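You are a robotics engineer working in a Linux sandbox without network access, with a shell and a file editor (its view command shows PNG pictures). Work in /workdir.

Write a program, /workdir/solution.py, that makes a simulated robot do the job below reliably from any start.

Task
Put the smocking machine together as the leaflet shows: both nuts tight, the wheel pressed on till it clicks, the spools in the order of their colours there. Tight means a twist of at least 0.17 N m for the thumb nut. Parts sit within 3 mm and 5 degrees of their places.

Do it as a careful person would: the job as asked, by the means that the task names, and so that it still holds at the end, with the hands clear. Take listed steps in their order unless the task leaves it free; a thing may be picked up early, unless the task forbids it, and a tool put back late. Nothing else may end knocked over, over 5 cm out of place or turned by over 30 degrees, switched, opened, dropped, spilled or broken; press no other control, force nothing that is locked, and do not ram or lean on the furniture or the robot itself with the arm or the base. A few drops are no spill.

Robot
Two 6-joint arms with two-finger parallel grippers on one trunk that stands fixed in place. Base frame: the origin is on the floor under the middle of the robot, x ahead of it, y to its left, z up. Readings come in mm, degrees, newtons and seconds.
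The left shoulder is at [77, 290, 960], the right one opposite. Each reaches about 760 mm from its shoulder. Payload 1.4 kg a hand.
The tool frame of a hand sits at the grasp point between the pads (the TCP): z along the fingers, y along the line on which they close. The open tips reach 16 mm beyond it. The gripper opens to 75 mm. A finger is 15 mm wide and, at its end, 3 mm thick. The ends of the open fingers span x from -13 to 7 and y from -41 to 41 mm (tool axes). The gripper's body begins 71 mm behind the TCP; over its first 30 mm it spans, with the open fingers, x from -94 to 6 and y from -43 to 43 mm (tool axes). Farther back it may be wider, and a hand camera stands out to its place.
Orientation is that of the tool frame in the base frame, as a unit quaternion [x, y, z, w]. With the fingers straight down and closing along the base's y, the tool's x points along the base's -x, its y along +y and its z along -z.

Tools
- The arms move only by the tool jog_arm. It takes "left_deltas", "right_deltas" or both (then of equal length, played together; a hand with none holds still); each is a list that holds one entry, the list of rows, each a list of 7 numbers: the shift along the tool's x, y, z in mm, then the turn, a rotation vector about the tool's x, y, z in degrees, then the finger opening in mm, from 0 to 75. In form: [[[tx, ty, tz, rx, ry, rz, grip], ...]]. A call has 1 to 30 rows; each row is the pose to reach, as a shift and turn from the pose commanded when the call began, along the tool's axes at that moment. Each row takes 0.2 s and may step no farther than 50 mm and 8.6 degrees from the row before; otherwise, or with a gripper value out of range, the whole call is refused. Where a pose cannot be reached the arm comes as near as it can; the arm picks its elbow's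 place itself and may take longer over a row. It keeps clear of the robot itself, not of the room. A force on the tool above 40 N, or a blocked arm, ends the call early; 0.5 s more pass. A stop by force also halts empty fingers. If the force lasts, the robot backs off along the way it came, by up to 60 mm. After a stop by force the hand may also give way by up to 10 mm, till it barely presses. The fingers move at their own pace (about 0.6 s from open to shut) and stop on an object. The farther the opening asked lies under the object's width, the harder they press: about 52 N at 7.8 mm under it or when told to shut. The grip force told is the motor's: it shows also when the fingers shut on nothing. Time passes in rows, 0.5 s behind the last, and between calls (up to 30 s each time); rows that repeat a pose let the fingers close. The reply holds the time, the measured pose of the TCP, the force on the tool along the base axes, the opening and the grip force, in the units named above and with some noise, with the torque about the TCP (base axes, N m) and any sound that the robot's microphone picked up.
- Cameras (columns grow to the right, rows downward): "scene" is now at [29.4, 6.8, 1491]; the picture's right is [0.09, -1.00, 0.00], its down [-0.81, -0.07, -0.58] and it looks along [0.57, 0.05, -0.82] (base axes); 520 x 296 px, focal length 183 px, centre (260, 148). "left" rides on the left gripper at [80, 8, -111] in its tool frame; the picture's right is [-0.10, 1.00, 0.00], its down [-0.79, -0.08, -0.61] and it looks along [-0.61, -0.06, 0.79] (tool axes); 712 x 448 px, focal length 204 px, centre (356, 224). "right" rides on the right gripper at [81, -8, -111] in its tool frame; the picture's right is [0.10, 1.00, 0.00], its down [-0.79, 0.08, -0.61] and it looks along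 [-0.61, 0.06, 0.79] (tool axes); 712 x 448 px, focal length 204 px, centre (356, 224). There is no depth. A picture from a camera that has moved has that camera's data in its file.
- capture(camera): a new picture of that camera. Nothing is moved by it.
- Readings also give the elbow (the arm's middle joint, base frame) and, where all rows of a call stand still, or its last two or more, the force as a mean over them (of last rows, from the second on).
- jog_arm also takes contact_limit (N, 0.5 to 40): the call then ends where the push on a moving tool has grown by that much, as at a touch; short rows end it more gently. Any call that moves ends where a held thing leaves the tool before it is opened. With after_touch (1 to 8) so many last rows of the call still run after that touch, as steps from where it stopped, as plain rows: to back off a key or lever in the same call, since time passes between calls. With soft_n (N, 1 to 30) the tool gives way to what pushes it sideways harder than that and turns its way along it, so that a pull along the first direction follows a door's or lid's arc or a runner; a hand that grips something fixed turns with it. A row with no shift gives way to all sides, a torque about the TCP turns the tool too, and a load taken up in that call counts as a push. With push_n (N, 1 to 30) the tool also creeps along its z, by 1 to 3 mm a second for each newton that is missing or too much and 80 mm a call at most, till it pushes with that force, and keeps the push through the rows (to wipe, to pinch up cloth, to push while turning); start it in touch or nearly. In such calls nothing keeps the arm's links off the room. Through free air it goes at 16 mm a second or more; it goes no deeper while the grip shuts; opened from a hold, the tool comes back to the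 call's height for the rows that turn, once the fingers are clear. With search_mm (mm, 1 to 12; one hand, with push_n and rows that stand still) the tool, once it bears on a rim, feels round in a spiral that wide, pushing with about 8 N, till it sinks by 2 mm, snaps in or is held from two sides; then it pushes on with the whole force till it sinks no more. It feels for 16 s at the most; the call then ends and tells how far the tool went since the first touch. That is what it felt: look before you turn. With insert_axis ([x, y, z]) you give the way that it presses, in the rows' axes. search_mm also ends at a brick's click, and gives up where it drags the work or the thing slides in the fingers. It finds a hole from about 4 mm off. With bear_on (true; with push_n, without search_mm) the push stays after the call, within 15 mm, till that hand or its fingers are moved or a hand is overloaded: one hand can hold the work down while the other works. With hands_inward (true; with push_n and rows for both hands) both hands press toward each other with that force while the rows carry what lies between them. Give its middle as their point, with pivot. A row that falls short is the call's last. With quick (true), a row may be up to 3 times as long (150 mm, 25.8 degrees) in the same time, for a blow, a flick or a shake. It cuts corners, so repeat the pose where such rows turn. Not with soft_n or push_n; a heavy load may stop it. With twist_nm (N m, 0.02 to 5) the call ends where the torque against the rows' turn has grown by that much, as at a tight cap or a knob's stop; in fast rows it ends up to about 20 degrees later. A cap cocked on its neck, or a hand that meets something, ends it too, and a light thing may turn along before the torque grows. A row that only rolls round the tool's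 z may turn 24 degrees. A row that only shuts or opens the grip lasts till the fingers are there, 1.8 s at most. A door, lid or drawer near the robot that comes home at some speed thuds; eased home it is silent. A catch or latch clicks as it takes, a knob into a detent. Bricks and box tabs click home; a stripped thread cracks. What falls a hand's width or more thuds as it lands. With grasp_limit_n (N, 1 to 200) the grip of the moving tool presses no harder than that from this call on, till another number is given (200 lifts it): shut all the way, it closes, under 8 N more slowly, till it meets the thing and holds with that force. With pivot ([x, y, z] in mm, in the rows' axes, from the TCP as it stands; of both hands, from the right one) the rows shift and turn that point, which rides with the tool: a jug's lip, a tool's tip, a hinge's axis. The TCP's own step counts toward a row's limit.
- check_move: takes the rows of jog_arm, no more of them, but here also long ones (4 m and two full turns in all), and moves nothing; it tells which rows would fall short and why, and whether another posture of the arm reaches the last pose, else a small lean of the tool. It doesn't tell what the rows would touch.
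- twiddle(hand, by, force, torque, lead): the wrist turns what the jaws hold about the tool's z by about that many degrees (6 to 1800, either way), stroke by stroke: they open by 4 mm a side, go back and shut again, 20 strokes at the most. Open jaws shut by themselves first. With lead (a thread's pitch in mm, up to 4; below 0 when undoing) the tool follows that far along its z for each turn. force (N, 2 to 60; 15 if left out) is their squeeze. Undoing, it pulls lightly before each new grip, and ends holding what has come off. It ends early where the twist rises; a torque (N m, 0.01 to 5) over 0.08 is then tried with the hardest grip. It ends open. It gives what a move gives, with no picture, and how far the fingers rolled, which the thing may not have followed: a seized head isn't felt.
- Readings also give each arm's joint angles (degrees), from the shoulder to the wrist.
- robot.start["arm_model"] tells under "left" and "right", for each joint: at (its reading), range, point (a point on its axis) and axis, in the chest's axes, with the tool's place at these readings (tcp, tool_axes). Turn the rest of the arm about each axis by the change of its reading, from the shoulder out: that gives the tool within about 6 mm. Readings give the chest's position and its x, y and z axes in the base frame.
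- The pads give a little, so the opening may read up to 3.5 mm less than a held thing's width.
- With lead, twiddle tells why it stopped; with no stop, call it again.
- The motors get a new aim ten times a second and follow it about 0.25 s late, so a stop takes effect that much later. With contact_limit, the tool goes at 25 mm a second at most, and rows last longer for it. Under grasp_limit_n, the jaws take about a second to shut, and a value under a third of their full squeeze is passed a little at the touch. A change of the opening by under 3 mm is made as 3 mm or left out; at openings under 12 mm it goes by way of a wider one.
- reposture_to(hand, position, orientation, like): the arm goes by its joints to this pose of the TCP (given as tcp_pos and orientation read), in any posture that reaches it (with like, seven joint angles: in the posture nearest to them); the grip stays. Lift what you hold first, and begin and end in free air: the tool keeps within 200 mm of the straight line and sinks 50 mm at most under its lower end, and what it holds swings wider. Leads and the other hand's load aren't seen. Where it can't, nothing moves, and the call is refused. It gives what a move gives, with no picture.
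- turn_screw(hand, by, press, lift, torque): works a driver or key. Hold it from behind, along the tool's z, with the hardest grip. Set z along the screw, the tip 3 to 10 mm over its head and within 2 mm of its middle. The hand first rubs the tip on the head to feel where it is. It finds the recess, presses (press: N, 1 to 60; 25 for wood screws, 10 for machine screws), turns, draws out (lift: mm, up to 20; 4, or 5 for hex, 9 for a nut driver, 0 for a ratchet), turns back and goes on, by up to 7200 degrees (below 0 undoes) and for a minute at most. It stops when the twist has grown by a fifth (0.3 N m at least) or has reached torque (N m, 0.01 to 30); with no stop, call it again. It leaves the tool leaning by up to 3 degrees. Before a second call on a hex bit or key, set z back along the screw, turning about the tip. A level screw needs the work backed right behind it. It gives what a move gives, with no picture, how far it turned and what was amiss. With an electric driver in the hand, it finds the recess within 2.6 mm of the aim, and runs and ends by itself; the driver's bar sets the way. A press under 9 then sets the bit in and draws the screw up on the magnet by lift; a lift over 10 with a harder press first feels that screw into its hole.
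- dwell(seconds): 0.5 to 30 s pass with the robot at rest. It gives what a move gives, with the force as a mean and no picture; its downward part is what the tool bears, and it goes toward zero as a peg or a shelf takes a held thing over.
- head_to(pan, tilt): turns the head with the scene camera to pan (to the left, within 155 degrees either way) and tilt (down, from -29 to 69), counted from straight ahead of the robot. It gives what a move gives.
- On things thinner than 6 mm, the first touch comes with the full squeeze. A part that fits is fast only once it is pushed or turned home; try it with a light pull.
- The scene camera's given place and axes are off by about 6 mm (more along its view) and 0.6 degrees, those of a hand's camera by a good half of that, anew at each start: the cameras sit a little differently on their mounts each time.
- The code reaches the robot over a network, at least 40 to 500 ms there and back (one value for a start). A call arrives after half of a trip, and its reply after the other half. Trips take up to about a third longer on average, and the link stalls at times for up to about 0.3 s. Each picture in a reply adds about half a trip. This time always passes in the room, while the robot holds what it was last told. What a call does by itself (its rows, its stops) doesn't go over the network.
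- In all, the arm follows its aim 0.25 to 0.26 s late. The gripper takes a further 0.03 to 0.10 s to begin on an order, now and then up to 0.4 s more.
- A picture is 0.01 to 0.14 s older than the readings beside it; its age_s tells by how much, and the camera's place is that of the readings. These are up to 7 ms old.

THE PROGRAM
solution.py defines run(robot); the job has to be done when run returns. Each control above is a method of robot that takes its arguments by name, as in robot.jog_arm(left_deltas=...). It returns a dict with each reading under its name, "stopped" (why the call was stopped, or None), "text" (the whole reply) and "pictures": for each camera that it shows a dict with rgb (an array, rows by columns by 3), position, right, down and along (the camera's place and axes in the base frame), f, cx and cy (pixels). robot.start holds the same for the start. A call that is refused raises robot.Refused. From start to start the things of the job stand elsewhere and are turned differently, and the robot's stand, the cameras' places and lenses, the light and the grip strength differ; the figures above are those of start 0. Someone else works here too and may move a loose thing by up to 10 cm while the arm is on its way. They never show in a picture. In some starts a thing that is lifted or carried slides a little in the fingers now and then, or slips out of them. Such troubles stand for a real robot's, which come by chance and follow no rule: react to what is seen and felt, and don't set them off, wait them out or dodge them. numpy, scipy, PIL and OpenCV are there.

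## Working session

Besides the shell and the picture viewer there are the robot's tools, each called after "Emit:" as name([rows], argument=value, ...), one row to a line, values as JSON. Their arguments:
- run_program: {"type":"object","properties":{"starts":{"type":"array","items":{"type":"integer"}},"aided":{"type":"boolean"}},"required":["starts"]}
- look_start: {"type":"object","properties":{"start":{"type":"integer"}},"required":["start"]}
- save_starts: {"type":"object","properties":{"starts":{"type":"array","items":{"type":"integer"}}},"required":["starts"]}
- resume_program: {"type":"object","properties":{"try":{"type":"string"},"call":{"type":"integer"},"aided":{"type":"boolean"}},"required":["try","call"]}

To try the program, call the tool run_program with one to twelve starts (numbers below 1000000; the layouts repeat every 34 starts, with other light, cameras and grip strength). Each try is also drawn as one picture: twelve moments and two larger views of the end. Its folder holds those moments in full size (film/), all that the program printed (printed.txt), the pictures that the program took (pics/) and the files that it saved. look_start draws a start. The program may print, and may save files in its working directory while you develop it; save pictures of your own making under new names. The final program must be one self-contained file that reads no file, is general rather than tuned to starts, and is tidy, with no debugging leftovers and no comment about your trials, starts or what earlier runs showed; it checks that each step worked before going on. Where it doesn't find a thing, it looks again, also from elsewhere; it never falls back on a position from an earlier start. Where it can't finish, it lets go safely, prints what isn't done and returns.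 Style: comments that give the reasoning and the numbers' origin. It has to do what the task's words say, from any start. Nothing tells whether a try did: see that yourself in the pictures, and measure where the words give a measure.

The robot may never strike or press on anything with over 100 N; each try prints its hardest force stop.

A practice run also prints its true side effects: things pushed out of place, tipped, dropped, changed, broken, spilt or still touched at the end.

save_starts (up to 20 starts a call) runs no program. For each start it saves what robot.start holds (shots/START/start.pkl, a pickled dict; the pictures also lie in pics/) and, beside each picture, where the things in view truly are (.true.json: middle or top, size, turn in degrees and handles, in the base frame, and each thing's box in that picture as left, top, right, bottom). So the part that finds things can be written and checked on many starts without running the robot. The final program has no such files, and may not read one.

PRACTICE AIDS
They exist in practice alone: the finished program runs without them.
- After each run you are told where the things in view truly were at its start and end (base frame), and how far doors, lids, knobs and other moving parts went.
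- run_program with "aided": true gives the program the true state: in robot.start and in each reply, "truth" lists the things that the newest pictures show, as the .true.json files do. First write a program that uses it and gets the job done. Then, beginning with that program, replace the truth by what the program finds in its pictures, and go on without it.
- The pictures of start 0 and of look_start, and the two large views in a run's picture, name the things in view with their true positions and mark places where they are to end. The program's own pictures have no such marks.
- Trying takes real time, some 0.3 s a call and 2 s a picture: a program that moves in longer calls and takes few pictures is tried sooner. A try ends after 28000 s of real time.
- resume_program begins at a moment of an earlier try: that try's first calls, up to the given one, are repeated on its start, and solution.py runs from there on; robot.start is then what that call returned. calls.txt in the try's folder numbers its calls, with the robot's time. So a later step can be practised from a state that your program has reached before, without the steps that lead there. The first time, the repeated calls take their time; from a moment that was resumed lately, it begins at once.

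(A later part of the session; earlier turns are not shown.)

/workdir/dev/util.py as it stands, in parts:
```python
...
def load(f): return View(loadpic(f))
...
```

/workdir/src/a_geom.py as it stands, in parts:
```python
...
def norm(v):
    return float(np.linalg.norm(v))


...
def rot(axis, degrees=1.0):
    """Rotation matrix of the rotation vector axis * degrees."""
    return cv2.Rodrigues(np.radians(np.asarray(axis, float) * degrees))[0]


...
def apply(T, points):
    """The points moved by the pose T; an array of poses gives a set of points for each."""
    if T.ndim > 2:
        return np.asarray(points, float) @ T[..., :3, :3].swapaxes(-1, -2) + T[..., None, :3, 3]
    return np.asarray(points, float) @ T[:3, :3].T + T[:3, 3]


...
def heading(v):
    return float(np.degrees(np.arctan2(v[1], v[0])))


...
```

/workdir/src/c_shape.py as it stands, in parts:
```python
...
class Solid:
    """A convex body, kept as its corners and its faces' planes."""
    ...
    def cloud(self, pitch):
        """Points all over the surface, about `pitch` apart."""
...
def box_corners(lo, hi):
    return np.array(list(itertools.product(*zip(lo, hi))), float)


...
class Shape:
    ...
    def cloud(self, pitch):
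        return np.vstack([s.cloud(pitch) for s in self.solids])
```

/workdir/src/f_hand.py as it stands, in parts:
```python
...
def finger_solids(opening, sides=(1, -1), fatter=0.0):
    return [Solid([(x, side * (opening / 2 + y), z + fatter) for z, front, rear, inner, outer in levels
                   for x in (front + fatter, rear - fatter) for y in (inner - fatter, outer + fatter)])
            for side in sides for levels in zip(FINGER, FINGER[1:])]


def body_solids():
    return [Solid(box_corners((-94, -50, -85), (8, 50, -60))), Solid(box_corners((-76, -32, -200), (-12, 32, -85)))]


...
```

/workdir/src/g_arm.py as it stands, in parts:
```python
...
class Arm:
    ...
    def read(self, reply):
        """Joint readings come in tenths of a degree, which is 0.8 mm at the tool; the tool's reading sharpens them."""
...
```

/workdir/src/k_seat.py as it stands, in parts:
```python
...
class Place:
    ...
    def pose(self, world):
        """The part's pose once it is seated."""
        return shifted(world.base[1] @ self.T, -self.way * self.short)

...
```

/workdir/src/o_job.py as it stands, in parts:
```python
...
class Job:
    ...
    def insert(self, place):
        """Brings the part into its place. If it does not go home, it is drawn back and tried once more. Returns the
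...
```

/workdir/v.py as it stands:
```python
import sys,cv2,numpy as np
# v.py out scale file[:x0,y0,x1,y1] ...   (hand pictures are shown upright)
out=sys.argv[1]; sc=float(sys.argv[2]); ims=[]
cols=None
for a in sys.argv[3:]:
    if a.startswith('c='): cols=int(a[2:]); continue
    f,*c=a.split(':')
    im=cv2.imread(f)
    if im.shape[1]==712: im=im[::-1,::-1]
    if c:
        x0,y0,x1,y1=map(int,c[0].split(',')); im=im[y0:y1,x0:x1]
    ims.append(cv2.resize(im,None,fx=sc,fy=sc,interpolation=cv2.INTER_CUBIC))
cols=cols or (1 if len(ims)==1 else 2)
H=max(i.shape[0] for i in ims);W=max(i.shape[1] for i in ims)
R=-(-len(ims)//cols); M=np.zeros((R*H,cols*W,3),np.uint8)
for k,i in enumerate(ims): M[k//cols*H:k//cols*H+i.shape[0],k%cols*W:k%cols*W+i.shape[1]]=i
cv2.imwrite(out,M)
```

View /tmp/k.png

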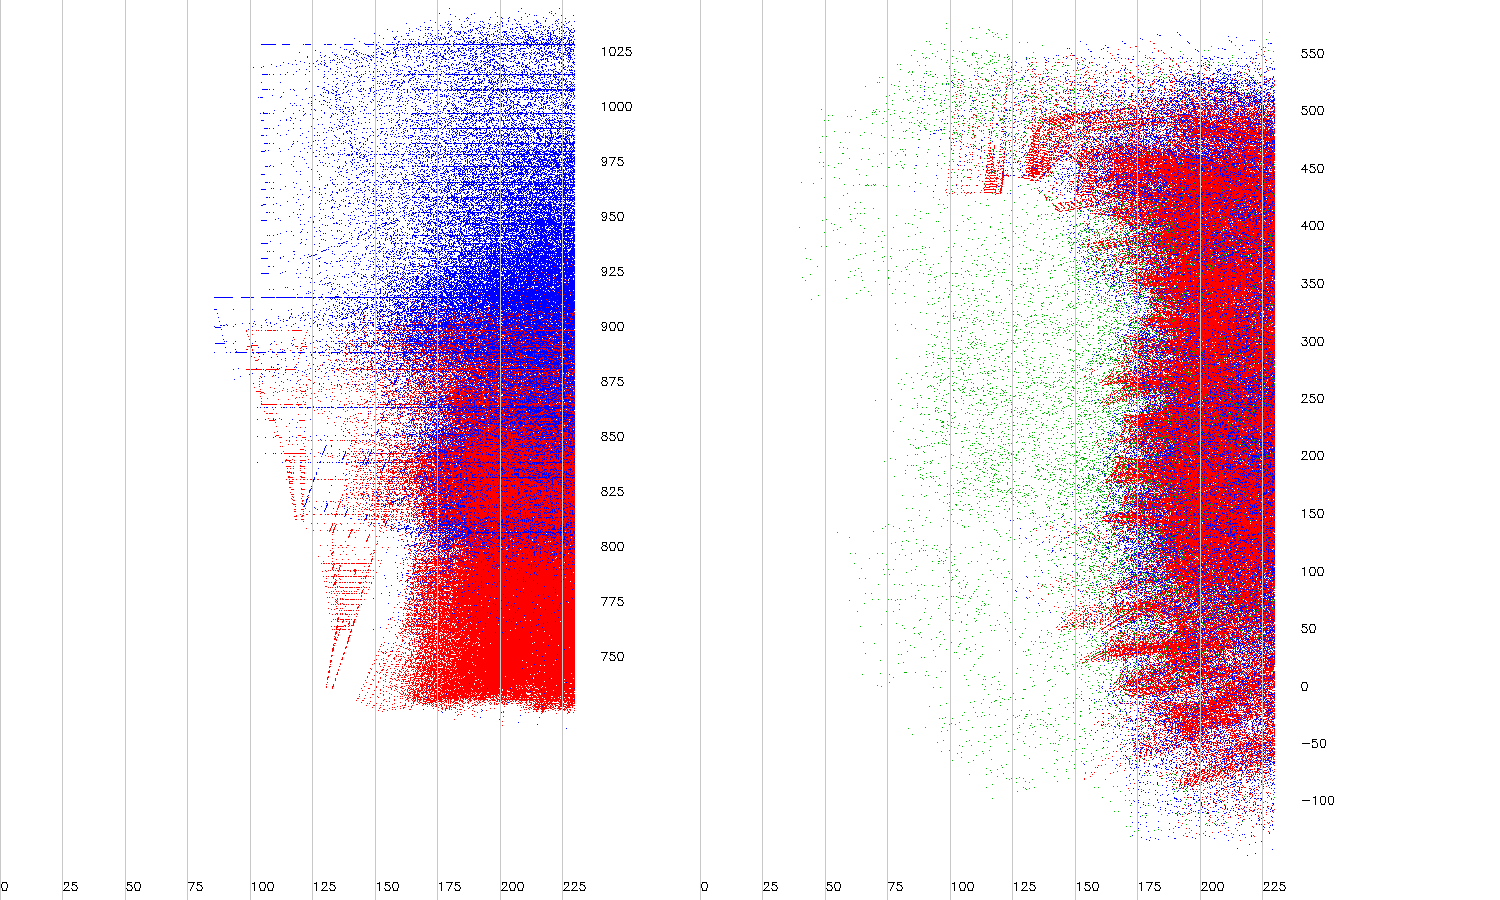

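```bash
cd /workdir && cat > dev/k3.py <<'E'
import pickle,sys,re
sys.path.insert(0,'/workdir/src')
from o_job import *
from scipy.optimize import least_squares
D=[d for d in pickle.load(open('/tmp/D.pkl','rb')) if d[2]=='stop']
Ts=np.array([d[1] for d in D]); sides=np.array([d[0] for d in D])
def dist(p,Ts):
    ax,z0,z1,xf,zlo,zhi,ym,r=p
    P=apply(Ts,np.linspace((ax,0,z0),(ax,0,z1),30))
    d=np.stack([np.maximum(P[...,0]-xf,0),np.maximum(np.abs(P[...,1])-ym,0),np.maximum(np.maximum(P[...,2]-zhi,zlo-P[...,2]),0)],-1)
    return np.linalg.norm(d,axis=-1).min(-1)-r
np.set_printoptions(precision=1,suppress=True,linewidth=200)
for p0 in ([-44,-60,-160,125,820,900,380,95],[-44,-30,-200,125,700,900,380,95],[-44,-80,-120,100,850,870,350,120]):
    f=least_squares(dist,p0,args=(Ts,),loss='soft_l1',f_scale=2); print(f.x,np.percentile(f.fun,[0,2,10,50,90,98,100]))
for k in np.argsort(-np.abs(f.fun))[:14]: print(round(f.fun[k],1),Ts[k,:3,3],Ts[k,:3,2].round(2),Ts[k,:3,0].round(2))
E
python dev/k3.py
```

```text
[ -10.8  -50.1 -327.6  268.8  822.7  934.2  483.4   -0. ] [0. 0. 0. 0. 0. 0. 0.]
[  -8.7  -66.  -168.4  268.5  692.8  911.   488.9   -0. ] [0. 0. 0. 0. 0. 0. 0.]
[   0.2  -61.2 -244.6  277.5  635.8  892.   537.     0. ] [-0. -0. -0. -0. -0. -0. -0.]
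-0.0 [271.  206.6 748. ] [ 0.  0. -1.] [0.6 0.8 0. ]
-0.0 [222.  157.1 748. ] [-0.1  0.1 -1. ] [-0.3  0.9  0.1]
-0.0 [211. 174. 748.] [-0.2 -0.2 -1. ] [-0.7  0.7 -0. ]
-0.0 [251.  340.2 748. ] [ 0.1 -0.3 -0.9] [ 0.4 -0.8  0.3]
-0.0 [183.  279.1 780. ] [-0.1  0.1 -1. ] [-1.  -0.1  0.1]
-0.0 [232.  307.1 748. ] [-0.2 -0.3 -0.9] [-0.9  0.5 -0. ]
-0.0 [224.  125.9 748. ] [ 0.  0. -1.] [-0.3  1.   0. ]
-0.0 [216.   95.3 830. ] [ 0.  0. -1.] [-0.2  1.   0. ]
-0.0 [232.  345.2 830. ] [ 0.3  0.2 -0.9] [-0.8 -0.5 -0.3]
-0.0 [304.  344.7 780. ] [ 0.4 -0.5 -0.8] [-0.9 -0.  -0.5]
-0.0 [224.  202.1 748. ] [-0.2 -0.  -1. ] [ 0.1  1.  -0. ]
-0.0 [248.  321.7 748. ] [ 0.  -0.2 -1. ] [-0.8 -0.6  0.1]
-0.0 [280.  68. 748.] [ 0.1 -0.5 -0.9] [ 0.7  0.7 -0.3]
-0.0 [231.  259.6 748. ] [ 0.  0. -1.] [-0.7  0.7  0. ]
```

```bash
cd /workdir && ls runs/032_start10/film | head -3; python v.py /tmp/a.png 1 runs/032_start10/film.png
```

```text
00_0s.png
01_11s.png
02_21s.png
```

View /tmp/a.png

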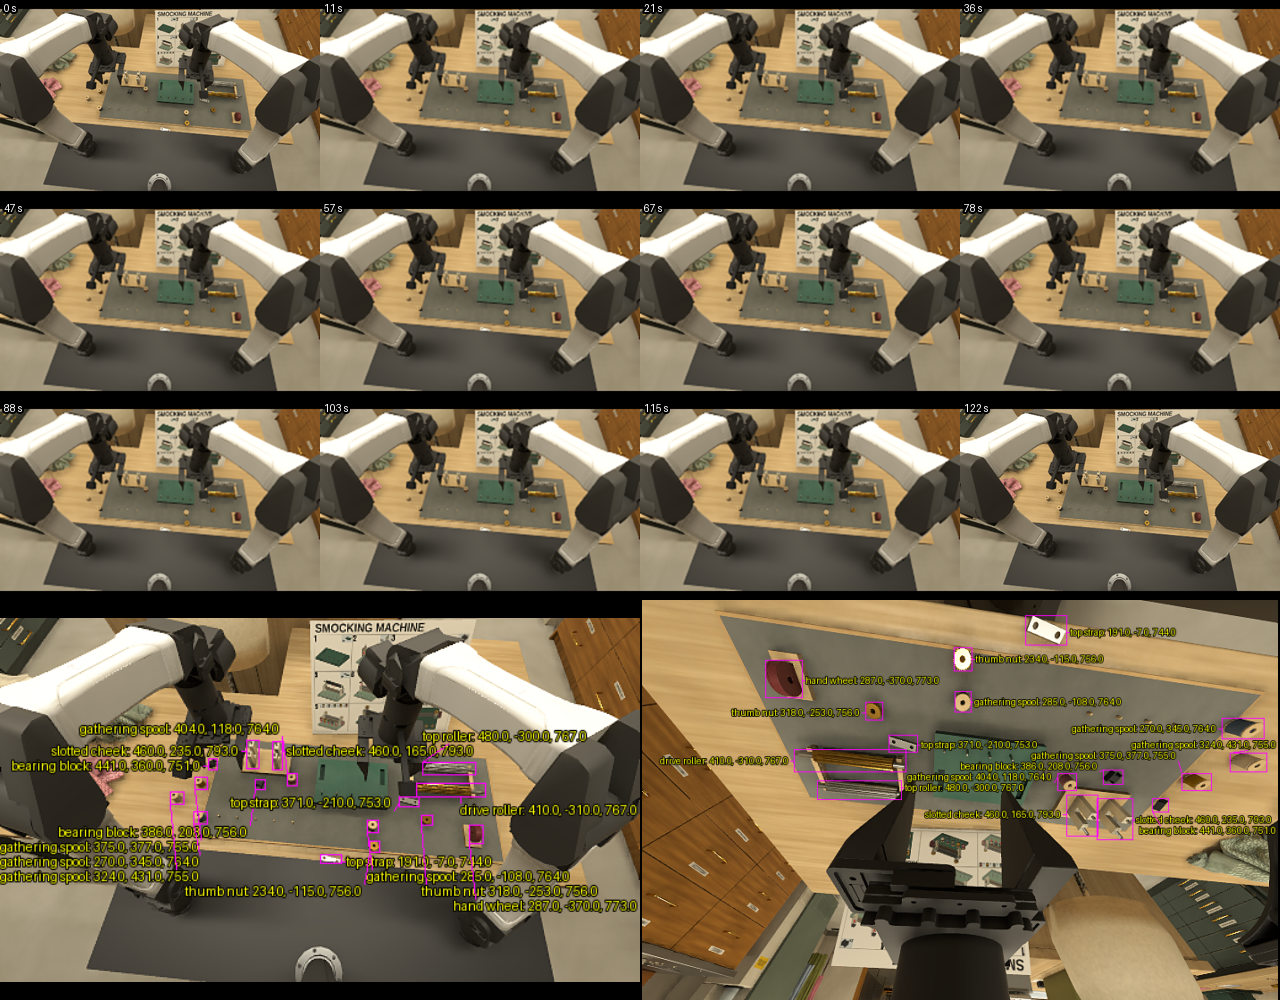

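```bash
cd /workdir && cat > dev/k3.py <<'E'
import pickle,sys,re
sys.path.insert(0,'/workdir/src')
from o_job import *
from scipy.optimize import least_squares
D=[d for d in pickle.load(open('/tmp/D.pkl','rb')) if d[2]=='stop']
Ts=np.array([d[1] for d in D]); sides=np.array([d[0] for d in D])
def dist(p,Ts,r):
    ax,z0,z1,xf,zlo,zhi,ym=p
    P=apply(Ts,np.linspace((ax,0,z0),(ax,0,z1),30))
    d=np.stack([np.maximum(P[...,0]-xf,0),np.maximum(np.abs(P[...,1])-ym,0),np.maximum(np.maximum(P[...,2]-zhi,zlo-P[...,2]),0)],-1)
    return np.linalg.norm(d,axis=-1).min(-1)-r
np.set_printoptions(precision=1,suppress=True,linewidth=200)
for r in (50,75,95,120):
  for p0 in ([-44,-60,-160,220-r,820,900,380],[-44,-30,-200,220-r,700,900,380]):
    f=least_squares(dist,p0,args=(Ts,r),loss='soft_l1',f_scale=2); print(r,f.x,np.percentile(f.fun,[0,2,10,50,90,98,100]),round(f.cost))
for k in np.argsort(-np.abs(f.fun))[:14]: print(round(f.fun[k],1),Ts[k,:3,3],Ts[k,:3,2].round(2),Ts[k,:3,0].round(2))
E
python dev/k3.py
```

```text
50 [ -26.9  -78.7 -224.   189.2  838.2  869.1  430.1] [-43.8 -33.9 -17.5  -0.2  33.2  46.3  51.4] 7157
50 [ -27.9  -81.8 -213.3  188.3 -526.1  873.1  431. ] [-44.6 -34.4 -17.4  -0.3  33.5  48.1  52.8] 7208
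75 [ -27.   -75.5 -301.8  165.1  842.9  854.   415.8] [-41.3 -33.3 -18.    0.   33.3  47.6  52.7] 7348
75 [ -28.7  -71.9 -203.6  161.4  700.   852.8  678.3] [-72.5 -32.4 -20.3  -0.6  34.3  53.   58.3] 8180
95 [ -13.6  -39.9 -304.9  283.7  961.3  775.2  538.7] [-1.9 -1.7 -1.3 -0.1  1.5  2.1  2.5] 141
95 [ -29.1  -82.2 -329.2  145.   700.   852.9  407.6] [-42.8 -32.  -18.2  -0.1  33.7  49.5  54.8] 7548
120 [  -8.4  -33.4 -242.9  277.1  980.5  743.5  487.2] [-1.5 -1.4 -1.1 -0.1  1.3  1.7  2. ] 99
120 [ -29.2  -73.2 -323.2  117.3  732.   837.5  669.6] [-70.7 -36.7 -20.8  -0.3  35.6  53.9  59.7] 8391
-70.7 [152.  443.8 780. ] [ 0.  0. -1.] [-0.4 -0.9  0. ]
-63.4 [ 152.  -458.1  748. ] [-0.3 -0.  -1. ] [-0.  1. -0.]
59.7 [284.  133.6 748. ] [ 0.2 -0.1 -1. ] [-1.   0.1 -0.2]
58.9 [280.  250.3 748. ] [ 0.1  0.  -1. ] [-1.   0.1 -0.1]
58.9 [300.  37. 780.] [ 0.3 -0.2 -0.9] [-0.9  0.3 -0.4]
57.6 [295.  120.4 748. ] [ 0.3 -0.  -1. ] [-1.   0.  -0.3]
57.6 [ 277.  -442.3  748. ] [ 0.1 -0.4 -0.9] [-1.   0.1 -0.1]
-54.6 [200.  465.5 748. ] [ 0.4 -0.  -0.9] [-0.9  0.1 -0.4]
54.5 [ 280.  -342.5  748. ] [ 0.1 -0.2 -1. ] [-0.9  0.3 -0.2]
53.9 [275. -38. 748.] [ 0.1  0.1 -1. ] [-0.9  0.3 -0.1]
53.0 [272. 164. 780.] [ 0.1 -0.5 -0.9] [-0.9  0.2 -0.2]
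-51.2 [136.  439.4 830. ] [ 0.  0. -1.] [-0.1 -1.   0. ]
50.8 [260. 301. 748.] [ 0.  -0.1 -1. ] [-1.   0.1 -0. ]
49.7 [268. 131. 780.] [ 0.1 -0.5 -0.9] [-0.9  0.3 -0.3]
```

```bash
cd /workdir && cat > dev/k3.py <<'E'
import pickle,sys,re
sys.path.insert(0,'/workdir/src')
from o_job import *
from scipy.optimize import least_squares
D=[d for d in pickle.load(open('/tmp/D.pkl','rb')) if d[2]=='stop']
Ts=np.array([d[1] for d in D]); sides=np.array([d[0] for d in D])
def box(P,xf,zlo,zhi,ym):
    d=np.stack([P[...,0]-xf,np.abs(P[...,1])-ym,np.maximum(P[...,2]-zhi,zlo-P[...,2])],-1)
    return np.linalg.norm(np.maximum(d,0),axis=-1)+np.minimum(d.max(-1),0)
def parts(p,Ts):
    ax,z0,z1,r,cx,cz,cr,xf,zlo,zhi,ym,fx,fz,fr=p
    P=apply(Ts,np.linspace((ax,0,z0),(ax,0,z1),30)); C=apply(Ts,[(cx,0,cz)]); F=apply(Ts,[(fx,0,fz)])
    return np.array([box(P,xf,zlo,zhi,ym).min(-1)-r, box(C,xf,zlo,zhi,ym).min(-1)-cr, box(F,xf,zlo,zhi,ym).min(-1)-fr])
def dist(p,Ts): return np.r_[parts(p,Ts).min(0),(p[7]-125)*3]
np.set_printoptions(precision=1,suppress=True,linewidth=200)
rng=np.random.default_rng(0); F=[]
for k in range(25):
    p0=np.array([-44,-60,-160,95,80,-110,50,125,760,850,400,0,-20,50])+rng.normal(0,12,14)
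    F.append(least_squares(dist,p0,args=(Ts,),loss='soft_l1',f_scale=2))
F.sort(key=lambda f:f.cost)
for f in F[:3]: print(f.x,np.percentile(f.fun,[0,2,10,50,90,98,100]),round(f.cost))
f=F[0]; w=parts(f.x,Ts).argmin(0); print(np.bincount(w))
for k in np.argsort(-np.abs(f.fun[:-1]))[:14]: print(round(f.fun[k],1),w[k],Ts[k,:3,3],Ts[k,:3,2].round(2),Ts[k,:3,0].round(2))
E
python dev/k3.py
```

```text
[ -60.6  -66.8  -66.8   67.2   72.2 -123.7   31.6  163.   817.6  848.8  424.   -32.6  -54.9   69.7] [-26.2 -19.2  -9.2   0.3   4.9  13.5 114. ] 2366
[ -44.1  -61.4  -61.4  103.3   78.4 -117.8   64.4  137.4  833.4  815.2  411.2  -22.7  -16.2   86.7] [-35.6 -16.3  -9.8   0.2   6.5  16.   37.3] 2418
[ -41.8  -53.7  -53.7   86.3   78.5 -123.3   38.6  151.4  814.6  844.   415.4   -4.3  -22.8   25.4] [-33.  -18.9  -9.5  -0.2   6.7  11.7  79.2] 2652
[ 55  70 176]
29.5 2 [ 223.  -261.7  830. ] [ 0.  0. -1.] [-1.  -0.1  0. ]
-26.2 2 [157.  404.6 830. ] [ 0.  0. -1.] [-0.9 -0.4  0. ]
-24.3 2 [176.   55.1 780. ] [ 0.  0. -1.] [-1.  -0.1  0. ]
-23.9 0 [221. 126. 830.] [-0.1  0.2 -1. ] [0.8 0.6 0.1]
-22.9 2 [ 171.  -166.2  780. ] [-0.1  0.1 -1. ] [-1.  -0.1  0.1]
21.7 2 [232.  345.2 830. ] [ 0.3  0.2 -0.9] [-0.8 -0.5 -0.3]
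-21.1 2 [172.  427.7 830. ] [ 0.2  0.4 -0.9] [-0.9 -0.1 -0.3]
20.7 2 [219.  328.6 830. ] [ 0.  0. -1.] [-0.8 -0.6  0. ]
-20.3 2 [152.  443.8 780. ] [ 0.  0. -1.] [-0.4 -0.9  0. ]
-19.2 2 [ 192.  -145.8  780. ] [ 0.2 -0.2 -1. ] [-1.   0.1 -0.2]
-17.6 2 [176.  -16.3 780. ] [-0.1 -0.  -1. ] [-1.   0.2  0.1]
16.4 2 [215.  262.2 830. ] [ 0.1  0.3 -0.9] [-1.   0.2  0. ]
-16.3 0 [230.  157.6 830. ] [ 0.  0. -1.] [0.8 0.6 0. ]
-15.7 0 [284.   18.6 748. ] [ 0.3  0.  -1. ] [ 0.9 -0.3  0.3]
```

```bash
cd /workdir && cat > dev/k3.py <<'E'
import pickle,sys,re
sys.path.insert(0,'/workdir/src')
from o_job import *
from scipy.optimize import least_squares
D=[d for d in pickle.load(open('/tmp/D.pkl','rb')) if d[2]=='stop']
Ts=np.array([d[1] for d in D]); sides=np.array([d[0] for d in D])
body=np.vstack([s.cloud(25) for s in body_solids()]); fing=np.vstack([s.cloud(25) for s in finger_solids(30)]); cam=Solid(apply(pose((80, 0, -110), rot(Y, -37.5)), box_corners((-21, -21, -23), (21, 21, 0)))).cloud(15)
G=[apply(Ts,g) for g in (body,fing,cam)]
def box(P,xf,zlo,zhi,ym):
    d=np.stack([P[...,0]-xf,np.abs(P[...,1])-ym,np.maximum(P[...,2]-zhi,zlo-P[...,2])],-1)
    return np.linalg.norm(np.maximum(d,0),axis=-1)+np.minimum(d.max(-1),0)
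def col(P,r,cx): return np.hypot(P[...,0]-cx,np.abs(P[...,1])-300)-r
def parts(p):
    m0,m1,m2,xf,zlo,zhi,ym,r=p
    return np.array([box(g,xf,zlo,zhi,ym).min(-1)-m for g,m in zip(G,(m0,m1,m2))]+[np.min([col(g,r,60).min(-1)-m for g,m in zip(G,(m0,m1,m2))],0)])
def dist(p): return np.r_[parts(p).min(0),(p[0]-30)*.3]
np.set_printoptions(precision=1,suppress=True,linewidth=200)
rng=np.random.default_rng(0); F=[]
for k in range(12):
    p0=np.array([30,30,30,140,790,840,400,40])+rng.normal(0,10,8)
    F.append(least_squares(dist,p0,loss='soft_l1',f_scale=2))
F.sort(key=lambda f:f.cost)
for f in F[:3]: print(f.x,np.percentile(f.fun,[0,2,10,50,90,98,100]),round(f.cost))
f=F[0]; w=parts(f.x).argmin(0); print(np.bincount(w))
for k in np.argsort(-np.abs(f.fun[:-1]))[:14]: print(round(f.fun[k],1),w[k],Ts[k,:3,3],Ts[k,:3,2].round(2),Ts[k,:3,0].round(2))
E
python dev/k3.py
```

```text
[ 30.   30.5  29.9 341.3 846.  786.7 719.1 -55.3] [-0.8 -0.8 -0.6 -0.2  1.5  1.7  3.7] 68
[    30.      30.5 -34371.3    341.3    846.     786.7    562.5     -5.5] [-0.8 -0.8 -0.7 -0.2  1.5  1.6  3.7] 68
[-17.9 -12.2 -31.  191.5 790.5 876.7 452.6  64.9] [-20.4 -13.   -6.5  -0.1   6.3  12.2  21. ] 1685
[117 179   5]
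3.7 1 [192.  347.4 830. ] [ 0.   0.6 -0.8] [-0.8 -0.4 -0.3]
2.8 1 [215.  262.2 830. ] [ 0.1  0.3 -0.9] [-1.   0.2  0. ]
2.6 1 [ 214.  -248.1  830. ] [ 0.2  0.2 -0.9] [-0.8  0.6 -0. ]
2.3 1 [204.  219.5 830. ] [-0.2  0.4 -0.9] [-0.6 -0.8 -0.2]
1.8 0 [232.  266.2 748. ] [ 0.1  0.  -1. ] [-0.6  0.8 -0.1]
1.7 1 [207.  110.3 830. ] [-0.3 -0.2 -0.9] [-0.3  0.9 -0.1]
1.7 1 [208.   38.4 830. ] [-0.3 -0.4 -0.9] [-0.2  0.9 -0.3]
1.6 1 [216.   95.3 830. ] [ 0.  0. -1.] [-0.2  1.   0. ]
1.6 1 [216.  169.1 830. ] [ 0.  0. -1.] [0.1 1.  0. ]
1.6 1 [136.  439.4 830. ] [ 0.  0. -1.] [-0.1 -1.   0. ]
1.6 1 [ 229.  -370.2  830. ] [ 0.  0. -1.] [0.4 0.9 0. ]
1.6 1 [216.  157.8 830. ] [ 0.  0. -1.] [-0.1  1.   0. ]
1.6 1 [207.  -95.2 830. ] [ 0.  0. -1.] [-0.7  0.8  0. ]
1.6 1 [ 231.  -161.5  830. ] [ 0.  0. -1.] [ 0.7 -0.7  0. ]
```

```bash
cd /workdir && python - <<'E'
s=open('dev/k3.py').read()
s=s.replace("p0=np.array([30,30,30,140,790,840,400,40])+rng.normal(0,10,8)","lo,hi=np.array([[10,0,-10,100,700,815,350,10],[60,60,60,170,812,920,460,90.]]); p0=rng.uniform(lo,hi)").replace("loss='soft_l1'","bounds=(lo,hi),loss='soft_l1'").replace("(p[0]-30)*.3","(p[0]-30)*.03")
open('dev/k3.py','w').write(s)
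E
python dev/k3.py
```

```text
[ 10.   15.4  -6.5 163.5 809.5 854.6 430.3  41. ] [-25.9 -14.9  -7.9  -0.1   7.   12.5  20.4] 1967
[ 10.   16.3  -4.4 164.1 812.  850.3 429.8  39.6] [-22.6 -15.4  -7.9  -0.3   7.3  11.   19.7] 1967
[ 10.   12.9  -8.9 163.  808.2 864.1 429.8  42.6] [-26.5 -13.   -7.9  -0.1   7.1  13.3  21.2] 1992
[134  92  66   9]
-25.9 1 [157.  404.6 830. ] [ 0.  0. -1.] [-0.9 -0.4  0. ]
20.4 3 [ 223.  -261.7  830. ] [ 0.  0. -1.] [-1.  -0.1  0. ]
-19.9 0 [200.  465.5 748. ] [ 0.4 -0.  -0.9] [-0.9  0.1 -0.4]
17.6 1 [219.  328.6 830. ] [ 0.  0. -1.] [-0.8 -0.6  0. ]
17.2 1 [215.  262.2 830. ] [ 0.1  0.3 -0.9] [-1.   0.2  0. ]
-16.6 0 [247. 276. 748.] [ 0.3 -0.4 -0.9] [ 0.1 -0.9  0.5]
-16.0 1 [172.  427.7 830. ] [ 0.2  0.4 -0.9] [-0.9 -0.1 -0.3]
-15.1 0 [256.  301.5 780. ] [ 0.3  0.6 -0.8] [0.3 0.7 0.6]
-15.0 1 [176.   55.1 780. ] [ 0.  0. -1.] [-1.  -0.1  0. ]
-14.9 1 [136.  439.4 830. ] [ 0.  0. -1.] [-0.1 -1.   0. ]
-14.9 1 [152.  443.8 780. ] [ 0.  0. -1.] [-0.4 -0.9  0. ]
14.0 2 [ 280.  -268.9  748. ] [ 0.2 -0.6 -0.8] [-0.8  0.4 -0.5]
-13.8 1 [176.  210.1 830. ] [ 0.   0.1 -1. ] [-1.   0.1  0. ]
-13.5 0 [ 184. -433.  748.] [-0.1 -0.4 -0.9] [-0.8 -0.5  0.3]
```

```bash
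cd /workdir && export OMP_NUM_THREADS=1 && cat > dev/k3.py <<'E'
import pickle,sys,re
sys.path.insert(0,'/workdir/src')
from o_job import *
from scipy.optimize import least_squares
D=[d for d in pickle.load(open('/tmp/D.pkl','rb')) if d[2]=='stop']
Ts=np.array([d[1] for d in D]); sides=np.array([d[0] for d in D])
def box(P,xf,zlo,zhi,ym):
    d=np.stack([P[...,0]-xf,np.abs(P[...,1])-ym,np.maximum(P[...,2]-zhi,zlo-P[...,2])],-1)
    return np.linalg.norm(np.maximum(d,0),axis=-1)+np.minimum(d.max(-1),0)
def parts(p):
    zlo,zhi,ym,r=p[:4]; S=p[4:].reshape(-1,3); P=apply(Ts,np.c_[S[:,0],0*S[:,0],S[:,1]])
    return np.c_[box(P,133,zlo,zhi,ym)-S[:,2], np.hypot(P[...,0]-60,np.abs(P[...,1])-300)-r-S[:,2]]
def dist(p): return parts(p).min(1)
np.set_printoptions(precision=1,suppress=True,linewidth=200)
rng=np.random.default_rng(0); F=[]
for k in range(60):
    lo,hi=np.array([[600,800,330,10, -70,-260,30, -70,-140,30, -70,-80,30, -30,-30,10, 50,-140,20],[799,900,460,90., -20,-140,110, -20,-60,110, 0,-20,110, 20,16,70, 110,-90,90]]); p0=rng.uniform(lo,hi)
    F.append(least_squares(dist,p0,bounds=(lo,hi),loss='soft_l1',f_scale=2))
F.sort(key=lambda f:f.cost)
for f in F[:4]: print(f.x,np.percentile(f.fun,[0,2,10,50,90,98,100]),round(f.cost))
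f=F[0]; w=parts(f.x).argmin(1); print(np.bincount(w))
for k in np.argsort(-np.abs(f.fun))[:10]: print(round(f.fun[k],1),w[k],Ts[k,:3,3],Ts[k,:3,2].round(2),Ts[k,:3,0].round(2))
E
python dev/k3.py
```

```text
[ 799.   834.3  411.9   10.3  -54.8 -164.5   58.   -57.7  -61.4   98.6  -35.1  -46.3   99.   -21.6   -6.8   56.3   86.2 -120.    50.9] [-29.7 -21.   -9.6  -0.2   6.7   9.7  23.4] 2471
[ 799.   834.9  411.8   10.6  -67.1 -145.1   34.8  -57.7  -61.5   98.6  -35.2  -46.8   99.     1.7  -26.5   22.1   86.4 -120.3   50.6] [-30.2 -20.9  -9.8  -0.1   6.7   9.8  23.4] 2472
[ 799.   835.2  411.8   10.4  -27.5 -214.4   93.3  -58.5  -63.8   98.3  -34.7  -47.    98.8  -16.6  -20.1   60.9   86.1 -120.6   50.8] [-28.8 -21.2  -9.7   0.    6.6   9.7  23.3] 2474
[ 794.7  832.   411.7   12.5  -55.5 -217.4   73.9  -44.3  -63.7  104.3  -32.1  -27.1   91.5    1.2   -2.8   30.4   87.8 -118.1   49.9] [-31.8 -18.4  -9.4   0.1   6.9  11.   23.8] 2545
[  0  60 163   0  73   0   0   0   0   5]
-29.7 1 [221. 126. 830.] [-0.1  0.2 -1. ] [0.8 0.6 0.1]
-28.3 2 [157.  404.6 830. ] [ 0.  0. -1.] [-0.9 -0.4  0. ]
-26.9 2 [152.  443.8 780. ] [ 0.  0. -1.] [-0.4 -0.9  0. ]
-23.5 2 [136.  439.4 830. ] [ 0.  0. -1.] [-0.1 -1.   0. ]
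23.4 2 [219.  328.6 830. ] [ 0.  0. -1.] [-0.8 -0.6  0. ]
-23.3 1 [230.  157.6 830. ] [ 0.  0. -1.] [0.8 0.6 0. ]
22.3 9 [ 223.  -261.7  830. ] [ 0.  0. -1.] [-1.  -0.1  0. ]
-21.1 2 [172.  427.7 830. ] [ 0.2  0.4 -0.9] [-0.9 -0.1 -0.3]
-21.0 2 [176.   55.1 780. ] [ 0.  0. -1.] [-1.  -0.1  0. ]
-20.7 2 [ 171.  -166.2  780. ] [-0.1  0.1 -1. ] [-1.  -0.1  0.1]
```

```bash
cd /workdir && cat > dev/k4.py <<'E'
import pickle,sys,re
sys.path.insert(0,'/workdir/src')
from o_job import *
D=[d for d in pickle.load(open('/tmp/D.pkl','rb')) if d[2]=='stop']
for z in (748,780,830):
    print(z,'; '.join('%d:%d(y%d)'%r for r in sorted((abs(heading(-T[:3,0])),T[0,3],T[1,3]*s) for s,T,_ in D if T[2,2]<-0.9999 and abs(T[2,3]-z)<1)))
E
python dev/k4.py
```

```text
748 1:256(y102); 9:255(y236); 13:254(y232); 14:254(y408); 20:253(y179); 21:248(y156); 31:248(y251); 34:247(y164); 39:244(y449); 44:231(y259); 45:229(y220); 54:219(y131); 73:227(y-12); 73:224(y125); 83:224(y419); 88:227(y359); 90:228(y210); 97:239(y95); 110:256(y244); 122:264(y331); 123:247(y419); 130:271(y206); 139:275(y180); 150:276(y-54)
780 1:192(y254); 4:176(y55); 7:187(y364); 29:200(y-9); 45:213(y347); 51:216(y382); 65:152(y443); 72:224(y286); 84:227(y230); 89:224(y279); 104:248(y310); 107:251(y243); 137:248(y438)
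830 4:223(y261); 11:181(y391); 21:157(y404); 25:192(y-14); 34:219(y328); 38:200(y286); 43:204(y424); 44:206(y383); 45:205(y386); 46:205(y155); 46:206(y418); 48:207(y194); 49:207(y95); 71:215(y163); 77:216(y95); 81:216(y157); 86:216(y319); 87:136(y439); 90:216(y340); 93:216(y169); 114:229(y370); 119:231(y179); 137:231(y161); 146:230(y157)
```

```bash
cd /workdir && export OMP_NUM_THREADS=1 && cat > dev/k3.py <<'E'
import pickle,sys,re
sys.path.insert(0,'/workdir/src')
from o_job import *
from scipy.optimize import least_squares
D=[d for d in pickle.load(open('/tmp/D.pkl','rb')) if d[2]=='stop']
Ts=np.array([d[1] for d in D]); sides=np.array([d[0] for d in D])
def box(P,xf,zlo,zhi,ym):
    d=np.stack([P[...,0]-xf,np.abs(P[...,1])-ym,np.maximum(P[...,2]-zhi,zlo-P[...,2])],-1)
    return np.linalg.norm(np.maximum(d,0),axis=-1)+np.minimum(d.max(-1),0)
def parts(p):
    xf,zhi,ym,r,rb,x0,x1,hw,z0,z1,rf,fx,fz,rc,cx,cz,rw,wz,zlo=p
    out=[]
    for pts,m in ((box_corners((x0,-hw,z0),(x1,hw,z1)),rb),([(fx,0,fz)],rf),([(cx,0,cz)],rc),([(-44,0,wz)],rw)):
        P=apply(Ts,pts); out+=[box(P,xf,zlo,zhi,ym).min(1)-m,(np.hypot(P[...,0]-60,np.abs(P[...,1])-300)-r-m).min(1)]
    return np.array(out).T
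def dist(p): return parts(p).min(1)
np.set_printoptions(precision=1,suppress=True,linewidth=200)
rng=np.random.default_rng(0); F=[]
for k in range(60):
    lo,hi=np.array([[132,815,330,5, 15,-100,-30,15,-110,-70, 20,-40,-40, 20,60,-135, 30,-220,700],[134,880,460,70, 70,-60,20,55,-70,-30, 80,10,10, 70,105,-100, 90,-130,810.]]); p0=rng.uniform(lo,hi)
    F.append(least_squares(dist,p0,bounds=(lo,hi),loss='soft_l1',f_scale=2))
F.sort(key=lambda f:f.cost)
for f in F[:4]: print(f.x,np.percentile(f.fun,[0,2,10,50,90,98,100]),round(f.cost))
f=F[0]; w=parts(f.x).argmin(1); print(np.bincount(w))
for k in np.argsort(-np.abs(f.fun))[:8]: print(round(f.fun[k],1),w[k],Ts[k,:3,3],Ts[k,:3,2].round(2),Ts[k,:3,0].round(2))
E
python dev/k3.py
```

```text
[ 134.   851.6  416.6   17.7   39.6  -85.3    0.    53.9  -70.   -47.7   73.9  -26.5   10.    41.1   92.1 -130.4   63.4 -139.9  807.5] [-26.2 -11.1  -4.7  -0.1   5.6  12.9  22.7] 1339
[ 134.   851.9  417.1   18.1   39.7  -85.4   -0.4   53.6  -70.   -47.9   73.9  -27.    10.    40.4   92.5 -129.7   60.4 -141.7  803.7] [-25.7 -12.3  -4.5  -0.1   5.4  12.   22.5] 1347
[ 134.   851.7  417.1   18.1   40.   -85.1   -0.6   53.4  -70.   -47.7   74.   -27.2   10.    40.2   92.7 -129.5   38.5 -142.5  802.8] [-25.7 -12.6  -4.8  -0.1   5.5  11.7  22.4] 1353
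[ 134.   851.7  417.2   18.1   39.9  -85.2   -0.5   53.5  -70.   -47.7   73.9  -27.2   10.    40.2   92.7 -129.5   51.9 -219.2  802.7] [-25.6 -12.5  -4.7  -0.1   5.5  11.7  22.4] 1353
[189   0  21   0  76  11   4]
-26.2 2 [157.  404.6 830. ] [ 0.  0. -1.] [-0.9 -0.4  0. ]
-24.5 2 [136.  439.4 830. ] [ 0.  0. -1.] [-0.1 -1.   0. ]
22.7 5 [215.  262.2 830. ] [ 0.1  0.3 -0.9] [-1.   0.2  0. ]
21.5 2 [208.  372.2 830. ] [-0.1  0.3 -0.9] [-0.8 -0.5 -0.1]
20.9 0 [219.  328.6 830. ] [ 0.  0. -1.] [-0.8 -0.6  0. ]
19.1 5 [ 223.  -261.7  830. ] [ 0.  0. -1.] [-1.  -0.1  0. ]
14.2 0 [245.  377.4 748. ] [ 0.1 -0.5 -0.9] [ 0.4 -0.8  0.5]
13.7 5 [232.  345.2 830. ] [ 0.3  0.2 -0.9] [-0.8 -0.5 -0.3]
```

```bash
cd /workdir && cat build.py dev/ed.py; grep -n "site" src/e_find.py src/e_view.py | head; grep -n "World(" -r src dev/*.py | head -20
```

```text
import sys,re,glob
dev='dev' in sys.argv[1:]
parts=[]
for f in sorted(glob.glob('/workdir/src/[a-z]_*.py'),key=lambda f:f.replace('e_view','e_a')):
    lines=[l for l in open(f).read().split('\n') if not re.match(r'from [a-z]_\w+ import \*',l) and (dev or not l.endswith('# DEV'))]
    parts.append('\n'.join(lines).strip('\n'))
s=re.sub(r'\n{4,}','\n\n\n','\n\n\n'.join(parts))+'\n'
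if dev: s=s.replace("""print("fitted:", place.name)""","pass")
if dev: s+='\n\n'+open('/workdir/dev/harness.py').read()+''.join('\n'+open(a).read() for a in sys.argv[2:])
open('/workdir/solution.py','w').write(s); compile(s,'s','exec'); print(len(s.split('\n')),'lines')
def sub(f,a,b,n=1):
    f='/workdir/src/'+f+'.py' if '/' not in f else f
    s=open(f).read(); assert s.count(a)>=1,(f,a); assert n!=1 or s.count(a)==1,(f,a,s.count(a)); open(f,'w').write(s.replace(a,b))
def cut(f,a,b,new):
    """replace from marker a up to (not incl.) marker b (None: end)"""
    f='/workdir/src/'+f+'.py'
    s=open(f).read(); assert s.count(a)==1,(f,a,s.count(a)); i=s.index(a); j=len(s) if b is None else s.index(b,i+1)
    open(f,'w').write(s[:i]+new+s[j:])
src/n_search.py:94:            world = World(inv(board))
dev/boot.py:10:    B=find_board(v); w=World(inv(B)); tr=truth(s); w.things=things_of(tr,board_of(tr))
dev/data.py:17:    tr=truth(s); B=board_of(tr); w=World(inv(B)); th=things_of(tr,B)
dev/p1.py:6:    tr=truth(s); B=board_of(tr); job=Job(Stub(s)); w=job.world=World(inv(B)); w.things=things_of(tr,B)
dev/t21.py:12:t=time.time(); w=World(pose((-460,0,0))); print(time.time()-t,[len(p) for p in HAND_CLOUD.points(20)])
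dev/t31.py:7:    tr=truth(s); B=board_of(tr); w=World(inv(B)); w.things=things_of(tr,B)
dev/t40.py:5:    tr=truth(s); B=board_of(tr); w=World(inv(B)); w.things=things_of(tr,B)
dev/t41.py:4:    tr=truth(s); B=board_of(tr); w=World(inv(B)); w.things=things_of(tr,B)
dev/t42.py:5:    tr=truth(s); B=board_of(tr); w=World(inv(B)); w.things=things_of(tr,B)
```

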